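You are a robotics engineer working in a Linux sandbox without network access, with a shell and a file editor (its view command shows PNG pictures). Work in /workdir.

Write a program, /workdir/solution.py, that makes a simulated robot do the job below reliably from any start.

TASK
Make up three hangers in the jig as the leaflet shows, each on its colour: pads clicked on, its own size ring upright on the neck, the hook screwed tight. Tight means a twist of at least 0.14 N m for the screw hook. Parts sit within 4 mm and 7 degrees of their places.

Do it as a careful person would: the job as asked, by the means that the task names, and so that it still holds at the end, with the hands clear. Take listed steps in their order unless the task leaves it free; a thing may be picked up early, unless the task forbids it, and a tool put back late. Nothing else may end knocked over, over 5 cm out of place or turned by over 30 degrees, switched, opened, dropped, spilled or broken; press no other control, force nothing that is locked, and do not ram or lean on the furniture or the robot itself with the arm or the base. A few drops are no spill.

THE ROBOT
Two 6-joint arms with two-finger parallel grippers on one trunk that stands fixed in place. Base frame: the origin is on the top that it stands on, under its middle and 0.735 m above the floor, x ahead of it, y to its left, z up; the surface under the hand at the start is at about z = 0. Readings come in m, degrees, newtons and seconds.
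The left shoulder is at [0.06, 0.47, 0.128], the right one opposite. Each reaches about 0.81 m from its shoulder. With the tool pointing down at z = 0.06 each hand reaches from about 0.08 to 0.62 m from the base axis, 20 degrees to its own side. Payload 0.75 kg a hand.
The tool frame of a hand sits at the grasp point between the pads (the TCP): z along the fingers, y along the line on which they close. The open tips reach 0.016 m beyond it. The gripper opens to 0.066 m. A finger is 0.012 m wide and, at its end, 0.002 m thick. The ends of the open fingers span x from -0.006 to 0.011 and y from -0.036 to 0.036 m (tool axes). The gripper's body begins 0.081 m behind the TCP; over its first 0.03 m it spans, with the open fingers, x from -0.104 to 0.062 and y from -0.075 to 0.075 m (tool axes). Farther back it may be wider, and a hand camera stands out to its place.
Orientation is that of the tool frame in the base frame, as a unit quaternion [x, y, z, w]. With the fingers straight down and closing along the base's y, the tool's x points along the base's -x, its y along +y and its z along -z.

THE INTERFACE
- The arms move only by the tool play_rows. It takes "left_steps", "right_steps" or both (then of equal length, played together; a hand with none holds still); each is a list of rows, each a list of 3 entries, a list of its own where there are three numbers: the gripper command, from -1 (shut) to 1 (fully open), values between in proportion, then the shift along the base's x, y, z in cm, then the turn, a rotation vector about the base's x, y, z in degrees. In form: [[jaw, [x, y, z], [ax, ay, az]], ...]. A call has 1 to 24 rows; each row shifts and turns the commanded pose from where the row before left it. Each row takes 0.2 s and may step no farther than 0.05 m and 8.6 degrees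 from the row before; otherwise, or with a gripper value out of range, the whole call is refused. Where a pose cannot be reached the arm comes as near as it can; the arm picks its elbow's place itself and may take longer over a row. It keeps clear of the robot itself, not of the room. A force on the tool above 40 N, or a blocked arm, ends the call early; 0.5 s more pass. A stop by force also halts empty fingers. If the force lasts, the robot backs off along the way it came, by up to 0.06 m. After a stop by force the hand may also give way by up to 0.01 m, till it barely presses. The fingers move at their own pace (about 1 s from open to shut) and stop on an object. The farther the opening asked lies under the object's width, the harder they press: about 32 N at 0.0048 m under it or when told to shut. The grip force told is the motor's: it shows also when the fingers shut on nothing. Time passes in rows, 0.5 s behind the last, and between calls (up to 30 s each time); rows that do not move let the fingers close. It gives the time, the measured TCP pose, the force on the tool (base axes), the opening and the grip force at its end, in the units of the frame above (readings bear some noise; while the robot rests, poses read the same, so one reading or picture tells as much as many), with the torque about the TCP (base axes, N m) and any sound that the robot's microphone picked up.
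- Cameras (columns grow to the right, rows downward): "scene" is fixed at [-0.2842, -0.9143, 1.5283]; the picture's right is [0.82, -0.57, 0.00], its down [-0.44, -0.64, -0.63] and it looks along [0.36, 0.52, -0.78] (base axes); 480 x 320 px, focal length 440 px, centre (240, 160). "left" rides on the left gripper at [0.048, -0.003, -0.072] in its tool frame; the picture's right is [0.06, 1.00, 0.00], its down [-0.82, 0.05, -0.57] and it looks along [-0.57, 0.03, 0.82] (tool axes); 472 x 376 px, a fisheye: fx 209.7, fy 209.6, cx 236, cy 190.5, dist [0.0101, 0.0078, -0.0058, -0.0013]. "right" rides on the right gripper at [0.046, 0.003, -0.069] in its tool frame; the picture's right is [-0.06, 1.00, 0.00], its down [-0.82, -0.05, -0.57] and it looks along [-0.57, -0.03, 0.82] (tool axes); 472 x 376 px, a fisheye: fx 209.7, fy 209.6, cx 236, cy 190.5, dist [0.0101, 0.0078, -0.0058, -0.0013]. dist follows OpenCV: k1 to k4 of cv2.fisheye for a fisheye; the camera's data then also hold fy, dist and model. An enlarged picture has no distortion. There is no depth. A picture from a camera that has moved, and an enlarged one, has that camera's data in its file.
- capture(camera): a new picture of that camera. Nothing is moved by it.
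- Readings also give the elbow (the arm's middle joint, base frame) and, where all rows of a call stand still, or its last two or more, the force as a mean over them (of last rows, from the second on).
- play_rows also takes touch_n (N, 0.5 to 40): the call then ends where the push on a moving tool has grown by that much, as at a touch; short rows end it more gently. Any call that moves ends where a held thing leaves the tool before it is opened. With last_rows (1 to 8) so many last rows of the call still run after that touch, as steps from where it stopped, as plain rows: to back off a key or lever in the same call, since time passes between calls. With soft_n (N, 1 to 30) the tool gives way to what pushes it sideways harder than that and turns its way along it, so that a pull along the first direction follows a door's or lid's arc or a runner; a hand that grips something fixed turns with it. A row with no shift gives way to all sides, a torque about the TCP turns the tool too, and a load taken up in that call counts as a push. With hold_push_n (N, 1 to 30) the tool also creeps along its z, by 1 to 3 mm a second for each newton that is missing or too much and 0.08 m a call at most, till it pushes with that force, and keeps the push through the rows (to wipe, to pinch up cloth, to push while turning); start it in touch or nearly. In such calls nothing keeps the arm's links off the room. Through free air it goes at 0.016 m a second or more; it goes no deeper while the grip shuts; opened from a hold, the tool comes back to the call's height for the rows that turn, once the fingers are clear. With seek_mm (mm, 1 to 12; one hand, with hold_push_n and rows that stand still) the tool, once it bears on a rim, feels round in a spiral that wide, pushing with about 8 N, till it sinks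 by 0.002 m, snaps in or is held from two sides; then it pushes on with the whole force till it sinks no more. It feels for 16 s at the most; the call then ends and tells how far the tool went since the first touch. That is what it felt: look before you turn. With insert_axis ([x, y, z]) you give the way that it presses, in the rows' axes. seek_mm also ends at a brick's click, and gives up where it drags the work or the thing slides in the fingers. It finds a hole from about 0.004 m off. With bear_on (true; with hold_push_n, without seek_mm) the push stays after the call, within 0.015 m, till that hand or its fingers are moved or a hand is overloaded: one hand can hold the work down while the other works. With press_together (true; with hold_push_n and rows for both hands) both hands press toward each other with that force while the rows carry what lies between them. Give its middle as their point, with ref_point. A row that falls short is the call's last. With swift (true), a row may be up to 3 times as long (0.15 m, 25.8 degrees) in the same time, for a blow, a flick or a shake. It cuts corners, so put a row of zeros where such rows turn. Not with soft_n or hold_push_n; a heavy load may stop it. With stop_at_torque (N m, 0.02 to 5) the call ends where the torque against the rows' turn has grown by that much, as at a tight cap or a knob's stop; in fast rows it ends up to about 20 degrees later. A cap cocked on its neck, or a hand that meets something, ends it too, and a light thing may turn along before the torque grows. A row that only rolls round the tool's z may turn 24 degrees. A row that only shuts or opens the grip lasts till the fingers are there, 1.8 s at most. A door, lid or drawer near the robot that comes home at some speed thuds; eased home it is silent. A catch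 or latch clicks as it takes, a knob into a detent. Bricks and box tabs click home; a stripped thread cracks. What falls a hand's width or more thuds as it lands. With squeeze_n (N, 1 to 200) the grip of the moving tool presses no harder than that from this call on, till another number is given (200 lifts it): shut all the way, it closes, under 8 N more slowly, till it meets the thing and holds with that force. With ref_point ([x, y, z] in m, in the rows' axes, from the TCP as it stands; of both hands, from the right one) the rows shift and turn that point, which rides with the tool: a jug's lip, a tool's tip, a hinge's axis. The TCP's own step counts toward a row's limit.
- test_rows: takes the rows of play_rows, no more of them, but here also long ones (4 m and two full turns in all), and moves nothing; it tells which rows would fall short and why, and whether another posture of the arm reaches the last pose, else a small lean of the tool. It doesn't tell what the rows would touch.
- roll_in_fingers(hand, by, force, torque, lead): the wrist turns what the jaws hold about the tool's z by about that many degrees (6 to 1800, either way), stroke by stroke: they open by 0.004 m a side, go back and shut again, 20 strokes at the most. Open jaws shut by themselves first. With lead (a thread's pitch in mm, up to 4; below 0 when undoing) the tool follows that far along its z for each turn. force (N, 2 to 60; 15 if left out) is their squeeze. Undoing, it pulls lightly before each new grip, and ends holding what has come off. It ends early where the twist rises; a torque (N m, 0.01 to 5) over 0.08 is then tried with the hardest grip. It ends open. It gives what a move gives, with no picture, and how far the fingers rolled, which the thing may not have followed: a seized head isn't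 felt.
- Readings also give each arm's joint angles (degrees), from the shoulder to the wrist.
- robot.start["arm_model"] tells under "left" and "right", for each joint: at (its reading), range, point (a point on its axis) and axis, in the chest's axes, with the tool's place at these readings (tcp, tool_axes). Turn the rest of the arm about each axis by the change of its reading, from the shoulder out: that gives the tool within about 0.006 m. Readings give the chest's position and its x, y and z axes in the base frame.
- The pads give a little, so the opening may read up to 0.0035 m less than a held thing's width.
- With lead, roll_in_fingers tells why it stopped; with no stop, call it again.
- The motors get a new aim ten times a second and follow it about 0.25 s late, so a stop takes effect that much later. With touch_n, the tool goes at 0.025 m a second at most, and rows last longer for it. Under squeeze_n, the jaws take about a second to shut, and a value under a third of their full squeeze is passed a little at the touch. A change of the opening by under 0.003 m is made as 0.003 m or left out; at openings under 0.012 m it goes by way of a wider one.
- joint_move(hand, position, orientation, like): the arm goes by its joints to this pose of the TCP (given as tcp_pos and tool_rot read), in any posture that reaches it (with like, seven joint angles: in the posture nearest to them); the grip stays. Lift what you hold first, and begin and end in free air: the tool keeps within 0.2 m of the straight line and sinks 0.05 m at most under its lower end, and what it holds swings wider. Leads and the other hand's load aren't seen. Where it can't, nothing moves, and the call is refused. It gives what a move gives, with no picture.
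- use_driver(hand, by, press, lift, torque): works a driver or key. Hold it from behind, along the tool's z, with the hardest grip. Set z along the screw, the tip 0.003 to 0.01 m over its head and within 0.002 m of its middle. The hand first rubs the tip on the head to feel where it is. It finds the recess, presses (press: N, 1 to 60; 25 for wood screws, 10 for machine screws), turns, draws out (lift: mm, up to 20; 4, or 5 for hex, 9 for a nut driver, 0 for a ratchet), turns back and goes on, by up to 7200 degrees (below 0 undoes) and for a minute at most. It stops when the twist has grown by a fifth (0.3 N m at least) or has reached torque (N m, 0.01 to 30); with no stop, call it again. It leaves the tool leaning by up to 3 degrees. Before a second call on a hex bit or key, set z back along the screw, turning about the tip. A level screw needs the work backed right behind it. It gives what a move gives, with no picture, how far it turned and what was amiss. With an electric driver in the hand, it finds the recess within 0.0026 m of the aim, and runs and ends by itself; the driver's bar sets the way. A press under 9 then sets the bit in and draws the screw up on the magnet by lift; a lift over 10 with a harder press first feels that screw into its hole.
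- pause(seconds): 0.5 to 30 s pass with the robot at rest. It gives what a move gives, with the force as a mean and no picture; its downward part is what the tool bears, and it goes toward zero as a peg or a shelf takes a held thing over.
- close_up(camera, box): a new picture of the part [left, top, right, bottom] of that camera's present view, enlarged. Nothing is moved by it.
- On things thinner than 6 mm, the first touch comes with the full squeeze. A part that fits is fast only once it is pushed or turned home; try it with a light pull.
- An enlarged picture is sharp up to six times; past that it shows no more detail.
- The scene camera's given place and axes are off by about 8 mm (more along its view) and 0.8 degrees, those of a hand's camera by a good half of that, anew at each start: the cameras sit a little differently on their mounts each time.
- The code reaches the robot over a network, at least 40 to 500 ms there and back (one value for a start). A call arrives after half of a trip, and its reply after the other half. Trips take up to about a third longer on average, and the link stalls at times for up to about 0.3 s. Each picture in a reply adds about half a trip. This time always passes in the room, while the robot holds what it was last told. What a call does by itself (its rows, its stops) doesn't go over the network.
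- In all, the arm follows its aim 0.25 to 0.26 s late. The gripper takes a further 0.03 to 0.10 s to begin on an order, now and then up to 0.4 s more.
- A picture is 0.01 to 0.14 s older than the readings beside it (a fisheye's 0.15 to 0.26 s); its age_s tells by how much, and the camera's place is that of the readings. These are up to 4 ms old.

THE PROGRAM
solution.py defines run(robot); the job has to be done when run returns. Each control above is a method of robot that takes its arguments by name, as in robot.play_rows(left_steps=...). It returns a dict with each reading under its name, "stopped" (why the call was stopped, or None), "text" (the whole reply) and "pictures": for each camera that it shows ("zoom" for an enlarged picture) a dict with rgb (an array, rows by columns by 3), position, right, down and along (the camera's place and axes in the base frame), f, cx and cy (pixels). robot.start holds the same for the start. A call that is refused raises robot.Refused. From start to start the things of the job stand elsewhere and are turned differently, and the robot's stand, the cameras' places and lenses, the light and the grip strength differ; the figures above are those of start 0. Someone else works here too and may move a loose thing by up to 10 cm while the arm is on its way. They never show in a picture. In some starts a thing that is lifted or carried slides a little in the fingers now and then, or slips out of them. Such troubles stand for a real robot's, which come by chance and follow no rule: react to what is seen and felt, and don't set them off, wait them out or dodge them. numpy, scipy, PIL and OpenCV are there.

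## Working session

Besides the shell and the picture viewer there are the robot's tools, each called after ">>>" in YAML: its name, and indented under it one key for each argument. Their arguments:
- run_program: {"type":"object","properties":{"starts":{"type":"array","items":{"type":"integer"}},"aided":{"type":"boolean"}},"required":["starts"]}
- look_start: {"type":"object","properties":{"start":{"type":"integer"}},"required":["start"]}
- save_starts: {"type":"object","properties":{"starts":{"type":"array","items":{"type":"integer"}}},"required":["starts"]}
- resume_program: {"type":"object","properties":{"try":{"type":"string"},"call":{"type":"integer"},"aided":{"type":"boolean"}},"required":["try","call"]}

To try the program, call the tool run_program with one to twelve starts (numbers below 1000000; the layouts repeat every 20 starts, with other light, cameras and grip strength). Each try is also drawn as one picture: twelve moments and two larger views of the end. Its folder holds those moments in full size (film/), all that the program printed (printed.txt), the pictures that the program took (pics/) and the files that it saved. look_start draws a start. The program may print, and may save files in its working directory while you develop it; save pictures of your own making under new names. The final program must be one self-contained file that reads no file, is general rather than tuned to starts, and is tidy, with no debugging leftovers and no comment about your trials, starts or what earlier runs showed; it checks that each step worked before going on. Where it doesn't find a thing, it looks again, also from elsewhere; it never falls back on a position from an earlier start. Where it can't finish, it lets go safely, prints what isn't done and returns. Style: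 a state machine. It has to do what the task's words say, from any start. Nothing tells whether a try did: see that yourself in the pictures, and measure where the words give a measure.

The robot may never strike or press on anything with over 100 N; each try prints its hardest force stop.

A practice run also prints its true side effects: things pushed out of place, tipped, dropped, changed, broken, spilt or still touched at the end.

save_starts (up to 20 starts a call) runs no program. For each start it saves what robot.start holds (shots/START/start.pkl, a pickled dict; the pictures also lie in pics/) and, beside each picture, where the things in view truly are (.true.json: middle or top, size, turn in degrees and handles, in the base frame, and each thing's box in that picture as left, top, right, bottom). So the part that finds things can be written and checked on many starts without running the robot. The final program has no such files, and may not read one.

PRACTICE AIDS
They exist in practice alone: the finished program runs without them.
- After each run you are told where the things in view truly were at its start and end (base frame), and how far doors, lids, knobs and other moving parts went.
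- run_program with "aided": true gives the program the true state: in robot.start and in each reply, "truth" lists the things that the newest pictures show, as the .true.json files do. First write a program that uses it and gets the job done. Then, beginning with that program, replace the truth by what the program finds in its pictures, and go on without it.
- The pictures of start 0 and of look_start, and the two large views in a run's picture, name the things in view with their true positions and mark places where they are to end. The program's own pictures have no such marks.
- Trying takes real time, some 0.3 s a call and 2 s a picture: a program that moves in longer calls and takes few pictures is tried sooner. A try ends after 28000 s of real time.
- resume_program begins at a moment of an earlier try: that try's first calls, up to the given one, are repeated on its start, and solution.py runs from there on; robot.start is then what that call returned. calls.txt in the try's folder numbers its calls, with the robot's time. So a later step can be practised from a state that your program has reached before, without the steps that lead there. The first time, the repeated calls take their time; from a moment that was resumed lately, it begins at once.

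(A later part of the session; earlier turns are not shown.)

```bash
cd /workdir; cat src/f_arm.py src/g_setup.py
```

```text
from e_kinematics import *  # DEV


# ---------------------------------------------------------------------------------------------
# One arm: moving, gripping and looking
# ---------------------------------------------------------------------------------------------

WIDE = 0.066
SAG = np.array([0, 0.65, 0.55, 0, 0.1, 0])
STICTION = np.array([0.12, 0.57, 0.4, 0.12, 0.18, 0.2])


class Trouble(Exception):
    """A step did not go as planned."""


class Link:
    """Passes calls on to the robot, and keeps its newest readings and what it has heard."""

    def __init__(self, robot):
        self.robot = robot
        self.readings = robot.start
        self.sounds = []

    def call(self, control, **arguments):
        try:
            reply = getattr(self.robot, control)(**arguments)
        except self.robot.Refused as refusal:
            raise Trouble(f"{control} was refused: {refusal}") from None
        if "time" in reply:
            self.readings = reply
            self.sounds += [line for line in reply["text"].splitlines() if "sound" in line or "heard" in line]
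        return reply


class Arm:
    def __init__(self, link, side):
        self.link, self.side = link, side
        self.signs = np.array([-1, 1, 1, -1, 1, -1]) if side == "left" else np.ones(6)
        self.kinematics = Kinematics(pose(SHOULDERS[side]))
        self.lens = View(link.readings["pictures"][side])
        self.mount = inv(self.read_pose()) @ self.lens.frame
        self.leads = {1: STICTION - SAG, -1: -STICTION - SAG}
        self.aim = self.joints - SAG
        self.aim_known = False
        self.opening = WIDE

    def reading(self, name):
        return self.link.readings[f"{self.side}_{name}"]

    def read_pose(self):
        return pose(self.reading("tcp_pos"), Rotation.from_quat(self.reading("tool_rot")).as_matrix())

    @property
    def joints(self):
        """The joint readings, made finer by the reading of the tool's pose."""
        joints = np.delete(self.reading("joint angles"), 2) * self.signs
        tool = links(joints)[2]
        weights = np.array([1e4] * 3 + [1e3] * 3)
        slopes = 100 * differences(tool, links(joints + np.eye(6) / 100)[2]) * weights
        miss = differences(tool, pose(-SHOULDERS[self.side]) @ self.read_pose()) * weights
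        return joints + np.linalg.solve(slopes @ slopes.T + np.eye(6) * 1100, slopes @ miss)

    @property
    def tool(self):
        return self.kinematics.tool(self.joints)

    @property
    def width(self):
        return self.reading("grip_width")

    # Moving

    def anchor(self):
        """In free air, gives the robot its aim outright, since stops and pushes shift the aim."""
        if not self.aim_known:
            self.aim = self.joints - SAG
            told = links(self.aim)[2]
            self.link.call("joint_move", hand=self.side, position=(told[:3, 3] + SHOULDERS[self.side]).tolist(),
                           orientation=Rotation.from_matrix(told[:3, :3]).as_quat().tolist(),
                           like=np.insert(self.aim * self.signs, 2, 0).tolist())
            self.aim_known = True

    def play(self, aims, **options):
        """Plays one row for each aim. Tells whether they all ran."""
        jaw = float(np.clip(2 * self.opening / WIDE - 1, -1, 1))
        for first in range(0, len(aims), 24):
            batch = np.array([self.aim, *aims[first:first + 24]])
            told = links(batch)[2]
            rows = [[jaw, (100 * (b - a)[:3, 3]).tolist(), turn_of(b[:3, :3] @ a[:3, :3].T).tolist()]
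                    for a, b in zip(told, told[1:])]
            reply = self.link.call("play_rows", **{f"{self.side}_steps": rows}, **options)
            self.aim = batch[-1]
            cut_short = bool(reply["stopped"]) or "out of reach" in reply["text"]
            if cut_short:
                self.aim = self.joints - SAG
            if cut_short or "hold_push_n" in options or "soft_n" in options:
                self.aim_known = False
            if cut_short:
                return False
        return True

    def aims_along(self, path, stride):
        """Aims that draw the joints along a path in spite of their sag and friction."""
        aims, before, lead = [], self.joints, self.aim - self.joints
        for joints in path:
            change = joints - before
            wanted = np.where(change > 0, self.leads[1], self.leads[-1])
            lead = lead + (wanted - lead) * np.clip((np.abs(change) - 0.02) / 0.08, 0, 1)
            last, before = (aims or [self.aim])[-1], joints
            for count in itertools.count(1):
                steps = np.linspace(last, joints + lead, count + 1)
                told = links(steps)[2]
                moves = differences(told[:-1], told[1:])
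                if (np.linalg.norm(moves[:, :3], axis=1).max() < stride
                        and np.linalg.norm(moves[:, 3:], axis=1).max() < math.radians(8.3)):
                    break
            aims += list(steps[1:])
        return aims

    def follow(self, path, stride=0.04, rest=1, free=True, **options):
        """Moves through joint angles. In free air it learns how the joints trail."""
        last_leg = path[-1] - (path[-2] if len(path) > 1 else self.joints)
        before = self.joints
        aims = self.aims_along(path, stride)
        done = self.play(aims + aims[-1:] * rest, **options)
        if done and free:
            lead = self.aim - self.joints
            for way, leads in self.leads.items():
                telling = (way * last_leg > 0.05) & ((way * (self.joints - before) > 0.08) | (way * (lead - leads) > 0))
                seen = np.clip(lead, way * STICTION - SAG - 1.2, way * STICTION - SAG + 1.2)
                leads[telling] += ((seen - leads) * [0.4, 0.5, 0.4, 0.15, 0.15, 0.15])[telling]
        return done

    def line(self, start, goal, step=0.012):
        distance, degrees = gap(start, goal)
        count = max(1, math.ceil(distance / step), math.ceil(degrees / 6))
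        return self.kinematics.joints(np.array([blend(start, goal, k / count) for k in range(1, count + 1)]))

    def slide(self, goal, step=0.012, **options):
        """Moves the tool along a straight line. Tells whether it ran to the end."""
        path = self.line(self.tool, goal, step)
        if leeway(path).min() < min(-4, leeway(self.joints) - 1):
            raise Trouble("the way is out of reach")
        return self.follow(path, **options)

    def shift(self, way, **options):
        """Moves the aim by a vector of the world, leaving the joints to trail as they do."""
        told = links(self.aim)[2]
        way = self.kinematics.shoulder[:3, :3].T @ way
        count = math.ceil(norm(way) / (4 * MM))
        return self.play([solve(pose(way * k / count) @ told) for k in range(1, count + 1)], **options)

    def point_at(self, target, point, within, tries=6):
        """Brings a point that rides on the tool over a target. The wrist does it, as the big joints stick."""
        for attempt in range(tries + 1):
            joints = self.joints
            now = put(self.tool, point)
            miss = (target - now)[:2]
            if norm(miss) < within or attempt == tries:
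                return norm(miss)
            tools = self.kinematics.tool(joints + np.eye(6)[3:5] / 100)
            slopes = 100 * (tools[:, :2, :3] @ point + tools[:, :2, 3] - now[:2]) / MM
            step = np.linalg.solve(slopes @ slopes.T + 0.2 * np.eye(2), slopes @ miss / MM)
            roll = -step[0] * math.cos(math.radians(joints[4]))
            self.play([self.aim + 0.9 * np.array([0, 0, 0, *step, roll])])

    def clear(self, room, joints, opening, margin, under=None, load=None):
        """Which postures are in range and keep the arm, the hand and its load off things."""
        elbow, wrist, _ = links(joints + np.degrees(self.kinematics.values[6:12]))
        tools = self.kinematics.tool(joints)
        crook = hinge(2, joints[..., 0]) @ hinge(1, joints[..., 1]) @ (UPPER_ARM * Z)
        limb = np.stack([crook] + [elbow + share * (wrist - elbow) for share in (0, 0.4, 0.6, 0.8, 1)], -2)
        limb = np.concatenate([put(self.kinematics.shoulder, limb),
                               (tools[..., :3, 3] - 0.16 * tools[..., :3, 2])[..., None, :]], -2)
        clear = (limb[..., 2] - room.level(limb, 0.04)).min(-1) > 0.04
        clear &= room.admits(tools, opening, margin, under)
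        return clear if load is None else clear & (room.headroom(tools, load, margin) > margin)

    def route(self, room, start, goal, load=None):
        """A clear path between two postures, by way of raised ones where need be."""
        opening = max(self.opening, self.width)
        for margin in (0.02, 0.008, 0.003):
            for up, down in ((0, 0), (5, 5), (12, 0), (0, 12), (12, 12), (22, 10), (10, 22), (22, 22), (38, 38)):
                corners = [start, start - np.eye(6)[1] * up, goal - np.eye(6)[1] * down, goal]
                path = np.vstack([np.linspace(a, b, 2 + int(np.abs(b - a).max() / 1.5))
                                  for a, b in zip(corners, corners[1:])])
                spots = self.kinematics.tool(path)[:, :3, 3]
                way = np.minimum(np.linalg.norm(spots - spots[0], axis=1), np.linalg.norm(spots - spots[-1], axis=1))
                way += np.minimum(np.abs(path - start).max(1), np.abs(path - goal).max(1)) * MM
                if (self.clear(room, path[way > 0.008], opening, 0.003, load=load).all()
                        and self.clear(room, path[way > 2.5 * margin], opening, margin, load=load).all()):
                    return [b for a, b in zip(corners, corners[1:]) if np.any(a != b)] or [goal]
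        return None

    def travel(self, room, goal, load=None):
        self.anchor()
        path = self.route(room, self.joints, goal, load)
        if path is None:
            raise Trouble("there is no clear way")
        if not self.follow(path, rest=2):
            raise Trouble("the arm was stopped on its way")

    def grip(self, opening, **options):
        self.opening = opening
        self.play([self.aim] * 2, **options)
        return self.width

    # Looking

    def look(self, points=None, least=60):
        """A picture, enlarged round the points if there are any."""
        if points is None:
            picture = self.link.call("capture", camera=self.side)["pictures"][self.side]
        else:
            lens = self.lens
            lens.frame = self.tool @ self.mount
            pixels = lens.pixels(points)
            half = min(max(np.ptp(pixels, axis=0).max() / 2 + 8, least / 2), 140)
            middle = np.clip((pixels.min(0) + pixels.max(0)) / 2, half, [lens.width - half, lens.height - half])
            box = [int(value) for value in (*(middle - half), *(middle + half))]
            picture = self.link.call("close_up", camera=self.side, box=box)["pictures"]["zoom"]
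        view = View(picture)
        view.joints = self.joints
        view.fingers = fingers_at(self.width)
        self.pose_view(view)
        return view

    def pose_view(self, view):
        """Sets a view where the newest knowledge of the arm has it."""
        view.tool = self.kinematics.tool(view.joints)
        view.frame = view.tool @ self.mount
        view.screens = [(shape, inv(self.mount) @ place, 1.5 * MM) for shape, place in view.fingers]

    def find_mount(self):
        """Fits the fingers in the hand's own pictures, which tells how the camera sits on the hand."""
        views = []
        for opening in (0.02, 0.043, WIDE):
            self.grip(opening)
            whole = self.link.call("capture", camera=self.side)["pictures"][self.side]
            middle = self.link.call("close_up", camera=self.side, box=[126, 100, 346, 320])["pictures"]["zoom"]
            for picture in (whole, middle):
                views.append(View(picture))
                views[-1].frame, views[-1].fingers = self.mount, fingers_at(self.width)
        pivot = pose(self.mount[:3, 3])
        options = dict(parts=lambda view: [(shape, inv(pivot) @ place) for shape, place in view.fingers],
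                       spread=np.array([0.004] * 3 + [0.4] * 3), only=lambda points: points[:, 2] > -0.0285, pitch=4)
        rough = Fit(views[::2], pivot=pivot, reaches=(28, 16, 8, 4), **options)
        fit = Fit(views, pivot=rough.pivot, reaches=(6, 4, 3), **options)
        if fit.share > 0.6:
            self.mount = pivot @ inv(fit.pivot) @ self.mount
        return fit.share > 0.6

    def take_bearings(self, view, others=(), guesses=(np.eye(4),)):
        """Fits the bench in a view, and learns from that where the tool is."""
        spread = np.minimum(self.kinematics.spread(view.joints), [0.008] * 3 + [3] * 3)
        blur = 3 * (spread[:3].max() / 0.25 + math.radians(spread[3:].max())) * view.focal[0]
        reaches = [reach for reach in (25, 12) if reach < 2 * blur] + [5, 3]
        best = None
        for guess in guesses:
            tool = view.tool @ guess
            view.frame = tool @ self.mount
            fit = Fit([view], [(BENCH, inv(tool))], tool, 3 * spread, reaches, others)
            if best is None or fit.share > best[0].share:
                best = fit, tidy(inv(fit.motion) @ tool)
            if fit.share > 0.75:
                break
        fit, tool = best
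        found = fit.share > 0.6 and fit.count > 60
        if found:
            self.kinematics.learn(view.joints, tool, fit.doubt)
        self.pose_view(view)
        return found
from f_arm import *  # DEV


# ---------------------------------------------------------------------------------------------
# Finding the jig, and calibrating an arm on it
# ---------------------------------------------------------------------------------------------

def painted(rgb, colour):
    """Where a picture shows the paint of the parts of that colour."""
    r, g, b = np.moveaxis(rgb, -1, 0)
    total = r + g + b + 30
    if colour == YELLOW:
        return (g - b > 0.235 * total) & (r - g < 0.22 * total)
    if colour == RED:
        return (r - g > 0.26 * total) & (g - b < 0.1 * total)
    return b - r > 0.11 * total


def blobs(mask, least):
    """The pixels (column, row) of each patch of a mask."""
    count, labels, stats, _ = cv2.connectedComponentsWithStats(mask.astype(np.uint8))
    return [np.argwhere(labels == n)[:, ::-1] for n in range(1, count) if stats[n, cv2.CC_STAT_AREA] >= least]


def guess_jig(view):
    """Poses of the jig that go with the red and blue patches in a view, the likeliest first."""
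    rgb = cv2.GaussianBlur(view.rgb.astype(np.float32), (0, 0), 1)
    patches = {}
    for colour in (RED, BLUE):
        boxes = [cv2.minAreaRect(view.on_level(blob, PLATE_TOP * MM)[:, :2].astype(np.float32) / MM)
                 for blob in blobs(painted(rgb, colour), 120)]
        patches[colour] = [box for box in boxes if 25 < min(box[1]) < 60 and 50 < max(box[1]) < 120]
    guesses = []
    for red, blue in itertools.product(patches[RED], patches[BLUE]):
        way = np.subtract(blue[0], red[0])
        if abs(norm(way) - PITCH) < 25:
            whole = max(red, blue, key=lambda box: max(box[1]))
            yaw = heading(way) + wrap(whole[2] - heading(way), 90)
            place = pose((*np.multiply(whole[0], MM), 0), turn(Z * yaw)) @ pose(-X * PITCH * MM * (whole is blue))
            guesses.append((abs(norm(way) - PITCH), place))
    return [place for _, place in sorted(guesses, key=lambda guess: guess[0])]


def posture(arm, place, yaw=0.0, lean=0.0):
    """Joint angles for a pose in the robot's own frame; y and yaw count towards the arm's side."""
    side = np.sign(SHOULDERS[arm.side][1])
    return solve(pose(np.multiply(place, (1, side, 1)) - SHOULDERS[arm.side], pointing(side * yaw, lean)))


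def park(arm):
    return posture(arm, (0.27, 0.5, 0.27), 0, 0)


def calibrate_camera(arm):
    for place, yaw, lean in (((0.38, 0.40, 0.31), 10, 45), ((0.30, 0.50, 0.30), 40, 40), ((0.33, 0.3, 0.3), 0, 0)):
        arm.anchor()
        arm.follow([posture(arm, place, yaw, lean)], rest=2)
        if arm.find_mount():
            return
    raise Trouble(f"the {arm.side} camera does not show its fingers")


def find_jig(arm):
    tilts = [spin(axis * 4 * way) for axis in (Z, X, Y) for way in (1, -1)]
    for place, yaw in (((0.29, 0.09, 0.25), -10), ((0.24, 0.03, 0.25), -30), ((0.33, 0.25, 0.27), -45),
                       ((0.2, 0.15, 0.3), 0)):
        arm.follow([posture(arm, place, yaw)], rest=2)
        arm.kinematics = Kinematics(pose(SHOULDERS[arm.side]))
        view = arm.look()
        for jig in guess_jig(view):
            arm.kinematics = Kinematics(inv(jig) @ pose(SHOULDERS[arm.side]))
            arm.pose_view(view)
            pivots = [inv(view.tool) @ tilt @ view.tool for tilt in tilts]
            if arm.take_bearings(view, guesses=[np.eye(4), *pivots]):
                return [view]
    raise Trouble("the jig is not in sight")


def calibrate_joints(arm):
    """Looks at the jig from different postures. Returns the views."""
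    views = find_jig(arm)
    nods = [spin(axis * 3 * way) for axis in (Z, X, Y) for way in (1, -1)]
    for place, yaw, lean in (((0.34, 0.10, 0.22), -60, 10), ((0.36, 0.20, 0.21), -90, 30), ((0.3, 0.02, 0.21), 45, -20),
                             ((0.24, 0.12, 0.21), 0, 25), ((0.37, 0.13, 0.21), -150, 5), ((0.38, 0.05, 0.23), -20, 15)):
        arm.follow([posture(arm, place, yaw, lean)], rest=2)
        view = arm.look()
        if arm.take_bearings(view, guesses=[np.eye(4), *nods]):
            views.append(view)
    if len(views) < 4:
        raise Trouble(f"the {arm.side} arm could not be calibrated")
    for view in views:
        arm.pose_view(view)
    return views
```

```bash
cd /workdir; cat src/h_plan.py dev/exp.py; cat solution.py; cat dev/boot.py dev/lib.py dev/vis.py
```

```text
from g_setup import *  # DEV


# ---------------------------------------------------------------------------------------------
# Ways to hold each kind of part, and the choice among them
# ---------------------------------------------------------------------------------------------

TIP = np.array([3.5, 0, 16]) * MM
APPROACH = 0.03


def pinches(point, closing, leans, width, cost=0.0, depth=0.0, along=-Z):
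    """Grips that close along a line through a point, the fingers leaning about that line.

    The fingertips go past the point by depth. Each grip is (tool pose, width, cost).
    """
    grips = []
    for side, lean in itertools.product((1, -1), leans):
        fingers = turn(closing * lean) @ along
        rotation = np.column_stack([np.cross(side * closing, fingers), side * closing, fingers])
        grips.append((pose(np.multiply(point, MM) - rotation @ (TIP - Z * depth * MM), rotation), width * MM, cost))
    return grips


class Kind:
    """What parts of one sort have in common.

    poses lists how such a part can rest on a level top; twins are the turns that leave it as good as it was.
    """

    def __init__(self, name, shapes, grips, poses, twins):
        self.name, self.shapes, self.poses = name, shapes, poses
        self.twins = np.array([spin(Z * yaw) for yaw in twins])
        self.grips, self.widths, self.costs = map(np.array, zip(*grips))
        shape = next(iter(shapes.values()))
        corners = np.vstack([lump.points for lump in shape.lumps])
        self.middle = (corners.min(0) + corners.max(0)) / 2
        self.hull = Lump(corners).points
        points = shape.samples[:, :3]
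        self.points = points[np.unique(np.floor(points / (5 * MM)), axis=0, return_index=True)[1]]


def lying(rotation, height):
    return pose(Z * height * MM, turn(rotation))


HANGER_KIND = Kind(
    "hanger", HANGERS,
    [*pinches((27, 0, 51), Y, range(-20, 41, 10), 11.7), *pinches((-27, 0, 51), Y, range(-40, 21, 10), 11.7)],
    [np.eye(4)], (0, 180))
PAD_KIND = Kind(
    "pad", {ANY: PAD},
    [*pinches((0, 0, 4.5), Y, range(-40, 41, 10), 33.6), *pinches((0, 0, 8), Y, range(-40, 41, 10), 33.6, 1.5),
     *pinches((0, 0, 5.5), Y, (*range(-180, -49, 15), *range(60, 180, 15)), 33.6, 2)],
    [np.eye(4)], (0, 180))
RING_KIND = Kind(
    "ring", RINGS,
    [grip for yaw in range(0, 180, 15) for grip in
     pinches((0, 0, RING_TOP / 2), turn(Z * yaw) @ Y, range(-180, 180, 15), 27, depth=2.5)],
    [np.eye(4)], range(0, 360, 360))
HOOK_KIND = Kind(
    "hook", {ANY: HOOK},
    [*pinches((0, 0, 1.5), X, (*range(-135, -44, 15), *range(45, 136, 15)), 20, depth=3)],
    [lying(X * 96, 9.95), lying(X * -96, 9.95)], range(0, 360, 15))


class Part:
    def __init__(self, kind, colour, place):
        self.kind, self.colour, self.place = kind, colour, place
        self.shape = kind.shapes[colour]

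    @property
    def centre(self):
        return put(self.place, self.kind.middle)


def lifted(poses, height):
    return pose(Z * height) @ poses


def backed(tools, distance):
    return tools @ pose(-Z * distance)


def strain(arm, room, tools, width):
    """How ill each tool pose suits the arm for taking or leaving a thing that wide; inf where it cannot."""
    flat = tools.reshape(-1, 4, 4)
    costs = np.full(len(flat), np.inf)
    chosen = np.flatnonzero(flat[:, 2, 2] < -0.1)
    ways = np.stack([flat[chosen], backed(flat[chosen], APPROACH), lifted(flat[chosen], APPROACH)])
    joints = arm.kinematics.joints(ways)
    room_to_move = leeway(joints).min(0)
    for first in range(0, len(chosen), 4000):
        batch = first + np.flatnonzero(room_to_move[first:first + 4000] > 1)
        for way, margin, under in ((0, 1 * MM, 0), (1, 3 * MM, 2 * MM), (2, 3 * MM, 2 * MM)):
            batch = batch[arm.clear(room, joints[way, batch], width + 7 * MM, margin, under)]
        roomy = arm.clear(room, joints[0, batch], width + 14 * MM, 4 * MM, 0)
        lean = np.degrees(np.arccos(-flat[chosen[batch], 2, 2].clip(-1, 1)))
        costs[chosen[batch]] = (lean / 35) ** 2 + 2 * ~roomy + 4 / (1 + room_to_move[batch] / 2)
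    return costs.reshape(tools.shape[:-2])
from boot import *
from h_plan import *
from truth import things
import cv2
from vis import draw
KINDS={'hanger':HANGER_KIND,'pad':PAD_KIND,'ring':RING_KIND,'hook':HOOK_KIND}
CN={'yellow':YELLOW,'red':RED,'blue':BLUE}
def seed(st):
    th=things(st%20); jig=[t for t in th if 'jig' in t['name']][0]; parts=[]
    for t in th:
        k=t['name'].split()[-1]
        if k not in KINDS: continue
        c=np.array(t['centre'])-[*jig['centre'][:2],0]; K=KINDS[k]
        R=turn(Z*t['yaw'])@(turn(X*96) if k=='hook' and t['tilt']>45 else np.eye(3))
        p=Part(K,CN.get(t['name'].split()[0],ANY),pose(c,R)@pose(-K.middle)); p.tilt=t['tilt']; parts.append(p)
    return parts
FIXED=Room([(BENCH,np.eye(4)),(SURROUNDINGS,np.eye(4))])
def room_of(parts,*skip): return Room([(p.shape,p.place) for p in parts if p not in skip],FIXED)
N=[0]
def snap(view,items,name,others=()):
    N[0]+=1; cv2.imwrite(f'v{N[0]:02d}_{name}.png',draw(view,items,1,200/np.percentile(view.rgb,98),pitch=6,text=name,others=others))
def fmt(T): return '%s %s'%(np.round(T[:3,3]*1e3,1),np.round(turn_of(T),1))
def items(parts,*skip): return [(p.shape,p.place) for p in parts if p not in skip]
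def fit_part(views,part,spread,reaches,others):
    mid=pose(part.kind.middle)
    f=Fit(views,[(part.shape,inv(mid))],part.place@mid,np.array(spread,float),reaches,others)
    part.place=f.pivot@inv(mid); return f
def sight(arm,parts,part,name):
    v=arm.look(); ok=arm.take_bearings(v,items(parts))
    if part.kind is not HANGER_KIND: v=arm.look(put(part.place,part.kind.hull))
    f=fit_part([v],part,[.003]*3+[3]*3,(20,10,5,3),items(parts,part))
    snap(v,[(part.shape,part.place)],name); print(name,ok,'share %.2f'%f.share,f.count,fmt(part.place))
def goto(arm,room,tool,load=None):
    arm.travel(room,arm.kinematics.joints(tool),load)
def choose(arm,parts,part,goals,extra=0):
    K=part.kind; room=room_of(parts,part)
    a=strain(arm,room,part.place@K.grips,K.widths[0])+K.costs+extra
    b=strain(arm,room,goals[:,None]@K.grips,K.widths[0])
    tot=a+b; i,j=np.unravel_index(np.argmin(tot),tot.shape); print('choice',tot[i,j],a[j],i,j)
    assert np.isfinite(tot[i,j])
    return goals[i],K.grips[j],K.widths[j]
def pick(arm,parts,part,grip,width,name):
    arm.opening=min(width+0.014,WIDE)
    goto(arm,room_of(parts),backed(part.place@grip,APPROACH+.01))
    sight(arm,parts,part,name+'_pre')
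    T=part.place@grip
    arm.slide(backed(T,.012)); arm.slide(T,step=.004); print(' off',fmt(inv(T)@arm.tool))
    w=arm.grip(0); w=arm.grip(max(w-.0052,0)); part.held=inv(arm.tool)@part.place; print(' width',w,arm.reading('finger_force'))
    arm.slide(lifted(arm.tool,.035)); inhand(arm,parts,part,name+'_held')
def inhand(arm,parts,part,name):
    part.place=arm.tool@part.held
    v=arm.look() if part.kind is HANGER_KIND else arm.look(put(part.place,part.kind.hull))
    f=fit_part([v],part,[.002]*3+[4]*3,(16,8,4,3),[])
    new=inv(arm.tool)@part.place; print(name,'share %.2f'%f.share,f.count,'change',fmt(inv(part.held)@new),'w',arm.width); part.held=new
    snap(v,[(part.shape,part.place)],name); return v
def hover(arm,parts,part,goal,height):
    goto(arm,room_of(parts,part),lifted(goal,height)@inv(part.held),put(part.held,part.kind.points)); part.place=arm.tool@part.held
    v=arm.look(); print(' bearings',arm.take_bearings(v,items(parts))); part.place=arm.tool@part.held; return v
def state(arm,part,goal,tag=''):
    r=arm.link.readings
    print('  ',tag,fmt(inv(goal)@arm.tool@part.held),'F',arm.reading('ft_force'),'T',arm.reading('wrist_torque'),'w',arm.width,r['stopped'] or '',extra(r))
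def extra(r):
    return [x[:260] for x in r['text'].splitlines() if not x.startswith(('left_','right_','chest','time:','left joints','right joints','stops so far','picture','truth'))]
def let_go(arm,part,width):
    arm.grip(width+0.012); part.place=arm.tool@part.held; arm.slide(backed(arm.tool,.04)); arm.anchor()
def hanger_seat(c): return pose((PATCHES[c]*PITCH*MM,0,PLATE_TOP*MM),turn(Z*90))
def keep(name,link,arms,parts): save(name,link,arms,[(p.kind.name,p.colour,p.place,getattr(p,'held',None)) for p in parts])
def restore(robot,path,n):
    rb,link,arms,ps=load(robot,'/workdir/runs/'+path+'.ck'); rb.n=n; parts=[]
    for k,c,pl,h in ps: parts.append(Part(KINDS[k],c,pl)); parts[-1].held=h
    return rb,link,arms,parts
def near(parts,K,x,y): return min([p for p in parts if p.kind is K],key=lambda p:norm(p.centre[:2]-np.array([x,y])*MM))
def of(parts,K,c): return [p for p in parts if p.kind is K and p.colour==c][0]
def pad_seat(h,end):
    T=h.place@pose((PEG_AT*MM,0,(ARM_TOP-CHANNEL_TOP)*MM))
    return T if T[1,3]*end>0 else h.place@pose((-PEG_AT*MM,0,(ARM_TOP-CHANNEL_TOP)*MM))
def do_hanger(L,parts,c):
    h=of(parts,HANGER_KIND,c)
    goal,grip,w=choose(L,parts,h,hanger_seat(c)@h.kind.twins)
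    pick(L,parts,h,grip,w,'hanger')
    hover(L,parts,h,goal,.03); inhand(L,parts,h,'hanger_over')
    T=goal@inv(h.held)
    L.slide(lifted(T,.016)); L.settle(lifted(T,.016),TIP); state(L,h,goal,'over')
    L.slide(lifted(T,-.003),step=.004,free=False); state(L,h,goal,'down')
    let_go(L,h,w); h.place=goal; sight(L,parts,h,'hanger_done')
import sys; sys.path.insert(0,'/workdir/dev')
from exp import *
def run(robot):
    rb,link,arms,parts=restore(robot,'012_start15/hangers',110); L,R=arms['left'],arms['right']
    h=of(parts,HANGER_KIND,BLUE); p=of(parts,RING_KIND,BLUE)
    goal,grip,w=choose(R,parts,p,h.place@pose(Z*COLLAR_TOP*MM)@np.array([spin(Z*a) for a in range(0,360,15)]))
    pick(R,parts,p,grip,w,'ring')
    v=hover(R,parts,p,goal,.04); v=inhand(R,parts,p,'ring_over')
    f=fit_part([R.look()],h,[.001,.001,.0003,1,.1,.3],(6,3),items(parts,h)); print('hanger',f.share,fmt(h.place))
    goal=h.place@pose(Z*COLLAR_TOP*MM); goal=goal@spin(Z*turn_of(inv(goal)@p.place)[2])
    T=goal@inv(p.held); pt=p.held[:3,3]; keep('ring',link,arms,parts)
    rng=np.random.default_rng(0)
    for k in range(7):
        R.slide(lifted(T,.035)); R.slide(lifted(T,.022),step=.005); state(R,p,goal,'over')
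        n=rb.n; e=R.point_at(goal[:3,3],pt,.0004); state(R,p,goal,'aimed %d'%(rb.n-n))
        R.shift(-Z*(put(inv(goal)@R.tool,pt)[2]-.012)); state(R,p,goal,'IN')
        R.shift(Z*.015)
    for off in ((2,0),(0,2),(-1.5,-1.5)):
        R.slide(lifted(T,.035)); R.slide(lifted(T,.021),step=.005); R.point_at(goal[:3,3]+np.r_[off,0]*MM,pt,.0005); state(R,p,goal,'aimed')
        t=link.readings['time']; R.play([R.aim]*2,hold_push_n=5,seek_mm=4,insert_axis=[0,0,-1]); state(R,p,goal,'SEEK %.1f'%(link.readings['time']-t))
        R.shift(Z*.03); R.anchor(); inhand(R,parts,p,'after'); T=goal@inv(p.held); pt=p.held[:3,3]
import sys,pickle,os,time; sys.path[:0]=['/workdir/dev','/workdir/src']
from g_setup import *
from lib import Log
np.set_printoptions(suppress=True,linewidth=200,precision=2)
def boot(robot):
    rb=Log(robot); link=Link(rb); arms={s:Arm(link,s) for s in ('left','right')}
    for a in arms.values(): calibrate_camera(a)
    for a in arms.values():
        a.views=calibrate_joints(a); a.follow([park(a)])
    return rb,link,arms
def save(name,link,*state):
    rb=link.robot; link.robot=None
    pickle.dump((link,*state),open(name+'.ck','wb')); link.robot=rb; print('checkpoint',name,'call',rb.n)
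def load(robot,path):
    st=pickle.load(open(path,'rb')); st[0].robot=Log(robot); return (st[0].robot,*st)
def truth(link):
    """things in the jig's frame, gathered over all replies"""
    return link.readings.get('truth')
"""Development helpers: logging robot wrapper and simple motion."""
import pickle, os, math, time
import numpy as np
from scipy.spatial.transform import Rotation as Rot
DOWN=np.array([[-1.,0,0],[0,1,0],[0,0,-1]])
def Rz(d): return Rot.from_euler('z',d,degrees=True).as_matrix()
def Ry(d): return Rot.from_euler('y',d,degrees=True).as_matrix()
def Rx(d): return Rot.from_euler('x',d,degrees=True).as_matrix()
def rv(R): return Rot.from_matrix(R).as_rotvec(degrees=True)
def ex(v): return Rot.from_rotvec(v,degrees=True).as_matrix()
def tool(yaw=0,pitch=0,roll=0):
    """pitch>0 leans the fingers away from the camera side (forward at yaw 0)."""
    return Rz(yaw)@Ry(-pitch)@Rx(roll)@DOWN
class Log:
    def __init__(s,robot):
        s.robot=robot; s.start=robot.start; s.Refused=robot.Refused; s.n=0; s.last=dict(robot.start)
        s.f=open('log.pkl','wb'); s.tag=''
        pickle.dump(('start',{},robot.start,'',time.time()),s.f)
    def __getattr__(s,name):
        def call(**kw):
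            r=getattr(s.robot,name)(**kw); s.n+=1
            if 'time' in r: s.last=r
            pickle.dump((name,kw,r,s.tag,time.time()),s.f); s.f.flush()
            return r
        return call
def readlog(run):
    import glob
    p=glob.glob(f'/workdir/runs/{run:03d}_*/log.pkl')[0] if isinstance(run,int) else f'/workdir/runs/{run[0]:03d}_start{run[1]}/log.pkl' if isinstance(run,tuple) else run
    out=[]
    with open(p,'rb') as f:
        while True:
            try: out.append(pickle.load(f))
            except (EOFError,pickle.UnpicklingError): break
    return out
class Arm:
    def __init__(s,rb,side):
        s.rb=rb; s.side=side; s.p,s.R=s.meas(); s.jaw=1.0
    def meas(s):
        r=s.rb.last
        return np.array(r[s.side+'_tcp_pos']),Rot.from_quat(r[s.side+'_tool_rot']).as_matrix()
    def get(s,k): return s.rb.last[s.side+'_'+k]
    def go(s,p=None,R=None,jaw=None,step=0.035,astep=7.,still=0,**kw):
        p=s.p if p is None else np.array(p,float); R=s.R if R is None else R
        if jaw is not None: s.jaw=jaw
        d=p-s.p; a=rv(R@s.R.T)
        n=max(1,int(math.ceil(max(np.linalg.norm(d)/step,np.linalg.norm(a)/astep))))
        rows=[[s.jaw,list(map(float,d*100/n)),list(map(float,a/n))]]*n+[[s.jaw,[0,0,0],[0,0,0]]]*still
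        for i in range(0,len(rows),24):
            r=s.rb.play_rows(**{s.side+'_steps':rows[i:i+24]},**kw)
            if r['stopped']: break
        s.p,s.R=p,R
        if r['stopped']:
            print('stopped',s.rb.n,r['stopped']); s.p,s.R=s.meas()
        return r
    def err(s):
        p,R=s.meas(); return np.round((p-s.p)*1000,1),np.round(rv(R@s.R.T),1)
    def cap(s): return s.rb.capture(camera=s.side)['pictures'][s.side]
    def zoom(s,box): return s.rb.close_up(camera=s.side,box=[int(b) for b in box])['pictures']['zoom']
def project(pic,P):
    P=np.atleast_2d(P)-pic['position']
    c=np.stack([P@pic['right'],P@pic['down'],P@pic['along']],1)
    if pic.get('model')=='fisheye':
        r=np.hypot(c[:,0],c[:,1]); t=np.arctan2(r,c[:,2]); k=pic['dist']
        td=t*(1+k[0]*t**2+k[1]*t**4+k[2]*t**6+k[3]*t**8)
        return np.stack([pic['cx']+pic['f']*td*c[:,0]/r,pic['cy']+pic['fy']*td*c[:,1]/r],1)
    return np.stack([pic['cx']+pic['f']*c[:,0]/c[:,2],pic['cy']+pic['f']*c[:,1]/c[:,2]],1)
UP=np.hypot(0.05955,0.3); BEND=math.degrees(math.atan2(0.05955,0.3))
LO=np.array([-175,-104,2,-175,-105,-175.]); HI=np.array([175,70,178,175,126,175.])
def sgn(side): return 1. if side=='right' else -1.
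def shoulder(side): return np.array([0.06,-0.47*sgn(side),0.128])
def joints(side,r):
    q=np.delete(np.array(r[side+'_joint angles'],float),2); q[[0,3,5]]*=sgn(side); return q
def fk(side,q):
    A=Rz(q[0]); B=A@Ry(q[1]); C=B@Ry(q[2]); R=C@Rz(q[3])@Ry(q[4])@Rz(q[5])
    return shoulder(side)+B@[0.05955,0,0.3]+C@[0,0,0.3]+R@[0,0,0.1997],R
def ik(side,p,R,like=None):
    w=p-R[:,2]*0.1997-shoulder(side); r=np.hypot(w[0],w[1]); d=np.linalg.norm(w)
    c=(d*d-UP*UP-0.09)/(2*UP*0.3)
    if abs(c)>1: return None
    e=math.acos(c); q1=math.degrees(math.atan2(w[1],w[0]))
    q2=math.degrees(math.atan2(r,w[2])-math.atan2(0.3*math.sin(e),UP+0.3*c))-BEND; q3=math.degrees(e)+BEND
    M=(Rz(q1)@Ry(q2+q3)).T@R
    q5=math.degrees(math.acos(np.clip(M[2,2],-1,1)))
    return np.array([q1,q2,q3,math.degrees(math.atan2(M[1,2],M[0,2])),q5,math.degrees(math.atan2(M[2,1],-M[2,0]))])
def qrows(A,qs):
    rows=[]
    for q in qs:
        p,R=fk(A.side,q); rows.append([A.jaw,list(map(float,(p-A.p)*100)),list(map(float,rv(R@A.R.T)))]); A.p,A.R=p,R
    return rows
def qplay(A,qs,**kw):
    rows=qrows(A,qs)
    for i in range(0,len(rows),24):
        r=A.rb.play_rows(**{A.side+'_steps':rows[i:i+24]},**kw)
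        if r['stopped'] or 'out of reach' in r['text']: print('PROBLEM',A.rb.n,r['stopped'],[k for k in r if 'reach' in k])
    return r
def qgo(A,q,still=3,**kw):
    q0=ik(A.side,A.p,A.R); n=max(1,int(np.ceil(np.abs(q-q0).max()/5)))
    while True:
        qs=[q0+(q-q0)*k/n for k in range(n+1)]; T=[fk(A.side,x) for x in qs]
        if all(np.linalg.norm(a[0]-b[0])<0.04 and np.linalg.norm(rv(a[1]@b[1].T))<8 for a,b in zip(T,T[1:])): break
        n+=1
    return qplay(A,qs[1:]+[q]*still,**kw)
import sys,json,glob,pickle; sys.path.insert(0,'/workdir/src')
from d_parts import *
from tile import tile
from lib import readlog,joints
np.set_printoptions(suppress=True,linewidth=200,precision=2)
def loadpic(f):
    p={k:np.array(v) if isinstance(v,list) else v for k,v in json.load(open(f[:-4]+'.json')).items()}
    p['rgb']=cv2.imread(f)[...,::-1].copy(); return p
COL={METAL:(0,255,0),ANY:(255,255,255),PALE:(0,255,0),DARK:(255,0,255),WOOD:(255,255,0),RED:(255,255,0),YELLOW:(255,0,0),BLUE:(0,255,255)}
def draw(view,items,s=2,gain=1.,pitch=3,text=None,others=()):
    im=cv2.resize(np.clip(view.rgb[...,::-1]*float(gain),0,255).astype(np.uint8),None,fx=s,fy=s,interpolation=cv2.INTER_CUBIC)
    for n,(sh,pl) in enumerate(items):
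        o=Outline(view,sh,pl,list(items[:n])+list(items[n+1:])+list(others),pitch)
        for p,c in zip(o.pixels,o.colour):
            cv2.circle(im,tuple(np.round(((p+0.5)*s-0.5)*16).astype(int)),8,COL[int(c)],-1,cv2.LINE_AA,4)
    if text: cv2.putText(im,text,(4,16),0,0.55,(0,255,0),1)
    return im
def logviews(run):
    """(index, side, View, last reading) for every picture of a logged run"""
    l=readlog(run); last=l[0][2]; out=[]
    for i,(name,kw,r,tag,_) in enumerate(l):
        if 'time' in r: last=r
        for c,p in r.get('pictures',{}).items():
            side=kw.get('camera',c)
            v=View(p); v.side=side; v.reading=last; v.index=i; v.zoom=c=='zoom'; v.tag=tag; v.truth=r.get('truth')
            out.append(v)
    return out
def tcp(r,side): return pose(r[side+'_tcp_pos'],Rotation.from_quat(r[side+'_tool_rot']).as_matrix())
```

View /workdir/start0/pics/000_scene.png

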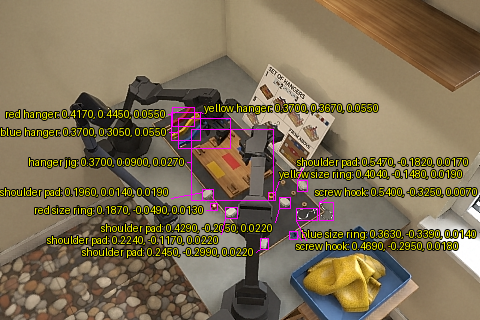

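```bash
cd /workdir; ls runs; ls runs/013_start15; cat runs/013_start15/printed.txt | cut -c1-260; ls view | head -80; cat dev/truth.py dev/calls.py dev/tile.py
```

```text
002_start1
003_start0
004_start0
005_start8
006_start8
007_start17
007_start3
007_start8
008_start0
008_start1
008_start15
008_start19
008_start7
008_start9
009_start0
009_start7
010_start0
010_start15
010_start3
010_start7
011_start15
012_start15
013_start15
014_start15
015_start15
016_start15
calls.txt
film
film.png
hook.ck
log.pkl
pics
printed.txt
solution.py
stands.ck
v01_ring_pre.png
v02_ring_held.png
v03_ring_over.png
v04_ring_done.png
v05_hook_pre.png
v06_hook_held.png
v07_hook_over.png
v08_hook_in.png
v09_hook_done.png
choice 3.02761261923551 2.5982631651954167 12 371
ring_pre True share 0.94 193 [141.  -54.1  11.3] [  0.1   0.  -35.2]
 off [-0.5  3.3 -0.4] [-0.   0.   0.4]
 settled 3.0037860862210874 [-0.7  2.9 -0.3] [ 0.  -0.2  0.3]
 width 0.0246 27.0
ring_held share 0.11 176 change [ 0.5 -0.2 -0.3] [ 0.9 -1.8 -1.5] w 0.0246
 bearings True
ring_over share 0.14 185 change [0.7 0.5 1. ] [ 2.8 -3.5 -2.7] w 0.0246
   over [ 2.5  1.6 20.9] [-0.5 -0.4  0.2] F [5.6, 9.3, 1.2] T [-0.18, 0.0, 0.0] w 0.0242  []
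   creep [ 0.8 -0.  19.1] [-0.8  0.1  0.1] F [6.6, 8.9, 0.9] T [-0.17, 0.02, -0.03] w 0.0242  []
0.0025702216108342483
   settled [ 1.7 -1.7 19.2] [-0.8  0.4  0.2] F [2.6, 4.5, 0.1] T [-0.07, 0.12, -0.02] w 0.0242  []
   in [-0.7  2.9 18. ] [0.3 1.4 0.2] F [4.5, 5.9, 6.2] T [-0.19, 0.08, -0.03] w 0.0242  []
   creep [-1.4 -0.9 18.6] [-0.1  0.1  0.1] F [-0.1, 0.6, 3.4] T [-0.12, 0.1, 0.0] w 0.0242  []
0.0008465910180158384
   settled [-0.5  0.4 18.3] [-0.   0.3 -0. ] F [4.5, 7.8, 0.5] T [-0.14, 0.05, -0.01] w 0.0242  []
   in [-0.4  1.4 18. ] [0.4 0.8 0. ] F [4.2, 7.4, 4.3] T [-0.18, -0.07, 0.01] w 0.0242  []
   creep [-0.7 -0.5 19.4] [-0.4  0.1  0.1] F [1.3, 1.9, 2.2] T [-0.15, 0.02, 0.01] w 0.0242  []
0.00029545541396587815
   settled [-0.4 -0.  19. ] [ 1.3 -0.8 -0.1] F [4.3, 7.1, -1.0] T [0.03, 0.01, -0.01] w 0.0242  []
   in [-0.3  0.8 17.7] [ 1.9 -0.5 -0.2] F [4.4, 6.3, 4.1] T [-0.14, 0.08, -0.03] w 0.0242  []
   creep [-0.4  0.1 19.4] [-0.   0.3 -0. ] F [1.1, 1.6, 2.8] T [-0.17, 0.0, -0.01] w 0.0242  []
0.0016187260089790877
   settled [-1.5 -0.3 19.9] [ 0.1 -0.1 -0.1] F [1.5, 1.5, 2.6] T [-0.11, 0.06, -0.02] w 0.0242  []
   in [-1.1  3.9 17.9] [ 0.5  0.5 -0.2] F [3.2, 3.6, 13.0] T [-0.23, 0.06, -0.03] w 0.0242  []
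   in [-1.   2.7 18. ] [-0.6  0.1  0.3] F [-4.8, -7.0, 2.4] T [0.01, -0.14, 0.01] w 0.0242  []
   home [-0.9  9.7 18.1] [ 1.2  1.1 -0.4] F [1.8, 0.7, 17.5] T [-0.25, 0.14, 0.01] w 0.0242  []
ring_done True share 0.11 207 [  2.8   6.8 119.1] [  5.3  -1.3 -88.8]
[-7.1  3.1 16.1] [4.1 2.2 1.7]
choice 5.240781712678025 3.4150471983704236 8 21
hook_pre True share 0.43 263 [ 114.4 -283.3   25.5] [ -0.8   0.2 -56. ]
 off [0.9 1.1 0.9] [-0.2 -0.1 -0.2]
 settled 2.941434259521264 [-2.2 -1.7 -0.4] [ 0.4 -0.2 -0.1]
 width 0.0185 26.8
hook_held share 0.49 162 change [-0.3  1.4 -0.5] [3.7 0.6 0.6] w 0.0183
 bearings True
hook_over share 0.52 168 change [-0.  -1.1  0.7] [-0.1  0.1  8.3] w 0.0183
0.0007590679421375138
   over [-0.5 -0.1 14.4] [-0.5 -0.1 -0.1] F [0.1, 1.9, -2.9] T [0.05, -0.08, -0.08] w 0.0183  []
checkpoint hook call 189
   10 [ 0.6  0.2 12.8] [-0.  -0.5 -0.6] F [4.0, 4.7, 0.3] T [-0.13, 0.02, 0.09] w 0.0183  []
   7 [ 1.5 -0.2 12.8] [ 0.1 -1.5 -0.6] F [4.5, 3.8, 1.9] T [-0.15, 0.04, 0.13] w 0.0183  []
   4 [ 0.2 -0.2  7.1] [ 0.2 -1.8 -1.2] F [3.3, 3.0, 2.5] T [-0.17, 0.11, 0.14] w 0.018  []
   1 [ 2.6 -1.7  7. ] [ 0.2 -0.7 -0.1] F [-3.8, -6.1, 7.0] T [0.1, 0.01, -0.15] w 0.018  []
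   -2 [ 4.1 -2.4  7. ] [ 0.7 -0.5 -0.8] F [0.6, -4.6, 11.6] T [-0.15, 0.04, 0.13] w 0.018  []
hook_in share 0.58 159 change [-0.3 -0.1 -0.1] [-0.9  2.7 -9.2] w 0.018
    [ 3.9 -2.5  7. ] [ -0.2   2.2 -10. ] F [0.6, -4.6, 11.6] T [-0.15, 0.04, 0.13] w 0.018  []
hook_done True share 0.72 255 [-80.    0.  125.1] [-0.3 -0.4 17.2]
[0.1 0.4 6.6] [ -0.4  -0.3 -12.7]
checkpoint stands call 199
a.png
b.png
g.png
leaf.png
m_left0.png
m_left1.png
m_right0.png
m_right1.png
m_scene0.png
m_scene1.png
t.png
t1.png
t2.png
import json,pickle
def things(s):
    out={}
    for c in ['scene','left','right']:
        for t in json.load(open(f'/workdir/shots/{s}/pics/000_{c}.true.json'))['things']:
            out[(t['name'],tuple(t['centre']))]=t
    return sorted(out.values(),key=lambda t:t['name'].split()[-1]+t['name'])
if __name__=='__main__':
  for s in range(20):
    d=pickle.load(open(f'/workdir/shots/{s}/start.pkl','rb'))
    print('---',s,d['left_tcp_pos'],d['right_tcp_pos'],d['pictures']['scene']['position'],d['pictures']['scene']['f'])
    th=things(s)
    for k in ['jig','hanger','ring','pad','hook']:
        print('  ',k,' | '.join(f"{t['name'][0]} {t['centre'][0]*1000:.0f},{t['centre'][1]*1000:.0f},{t['centre'][2]*1000:.0f} y{t['yaw']:.0f} t{t['tilt']}" for t in th if t['name'].endswith(k)))
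    print('  other',[t for t in th if t['name'].split()[-1] not in ['jig','hanger','ring','pad','hook']])
from vis import *
from f_arm import *
import sys
l=readlog((int(sys.argv[1]),int(sys.argv[2]))); a,b=int(sys.argv[3]),int(sys.argv[4])
for i,(name,kw,r,tag,t) in list(enumerate(l))[a:b]:
    if i==0: continue
    if 'time' not in r: print(i,name,kw); continue
    s='left' if 'left_steps' in kw or kw.get('hand')=='left' else 'right'
    rows=kw.get(s+'_steps',[]); d=np.sum([x[1] for x in rows],0)*10 if rows else ''
    q=solve(pose(-SHOULDERS[s])@tcp(r,s))
    extra=[x for x in r['text'].splitlines() if not x.startswith(('left_','right_','chest','time:','left joints','right joints','stops so far','picture','truth'))]
    print(i,name[:5],r['time'],s[0],len(rows),d,np.array(r[s+'_tcp_pos'])*1e3,q,r[s+'_ft_force'],r[s+'_grip_width'],[e[:200] for e in extra] or '')
import sys,cv2,numpy as np
def tile(files,out,cols=3,rot=False,scale=1.0,label=True):
    ims=[]
    for f in files:
        im=cv2.imread(f) if isinstance(f,str) else f
        if rot: im=im[::-1,::-1].copy()
        if scale!=1: im=cv2.resize(im,None,fx=scale,fy=scale,interpolation=cv2.INTER_CUBIC if scale>1 else cv2.INTER_AREA)
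        if label and isinstance(f,str): cv2.putText(im,f.split('/')[-1][:-4],(4,14),0,0.5,(0,255,0),1)
        ims.append(im)
    h=max(i.shape[0] for i in ims); w=max(i.shape[1] for i in ims)
    cols=min(cols,len(ims)); rows=-(-len(ims)//cols)
    o=np.zeros((rows*h,cols*w,3),np.uint8)
    for k,i in enumerate(ims): o[k//cols*h:k//cols*h+i.shape[0],k%cols*w:k%cols*w+i.shape[1]]=i
    cv2.imwrite(out,o)
if __name__=='__main__':
    import argparse
    a=argparse.ArgumentParser(); a.add_argument('files',nargs='+'); a.add_argument('-o',default='/workdir/view/t.png'); a.add_argument('-c',type=int,default=3); a.add_argument('-r',action='store_true'); a.add_argument('-s',type=float,default=1)
    a=a.parse_args(); tile(a.files,a.o,a.c,a.r,a.s)
```

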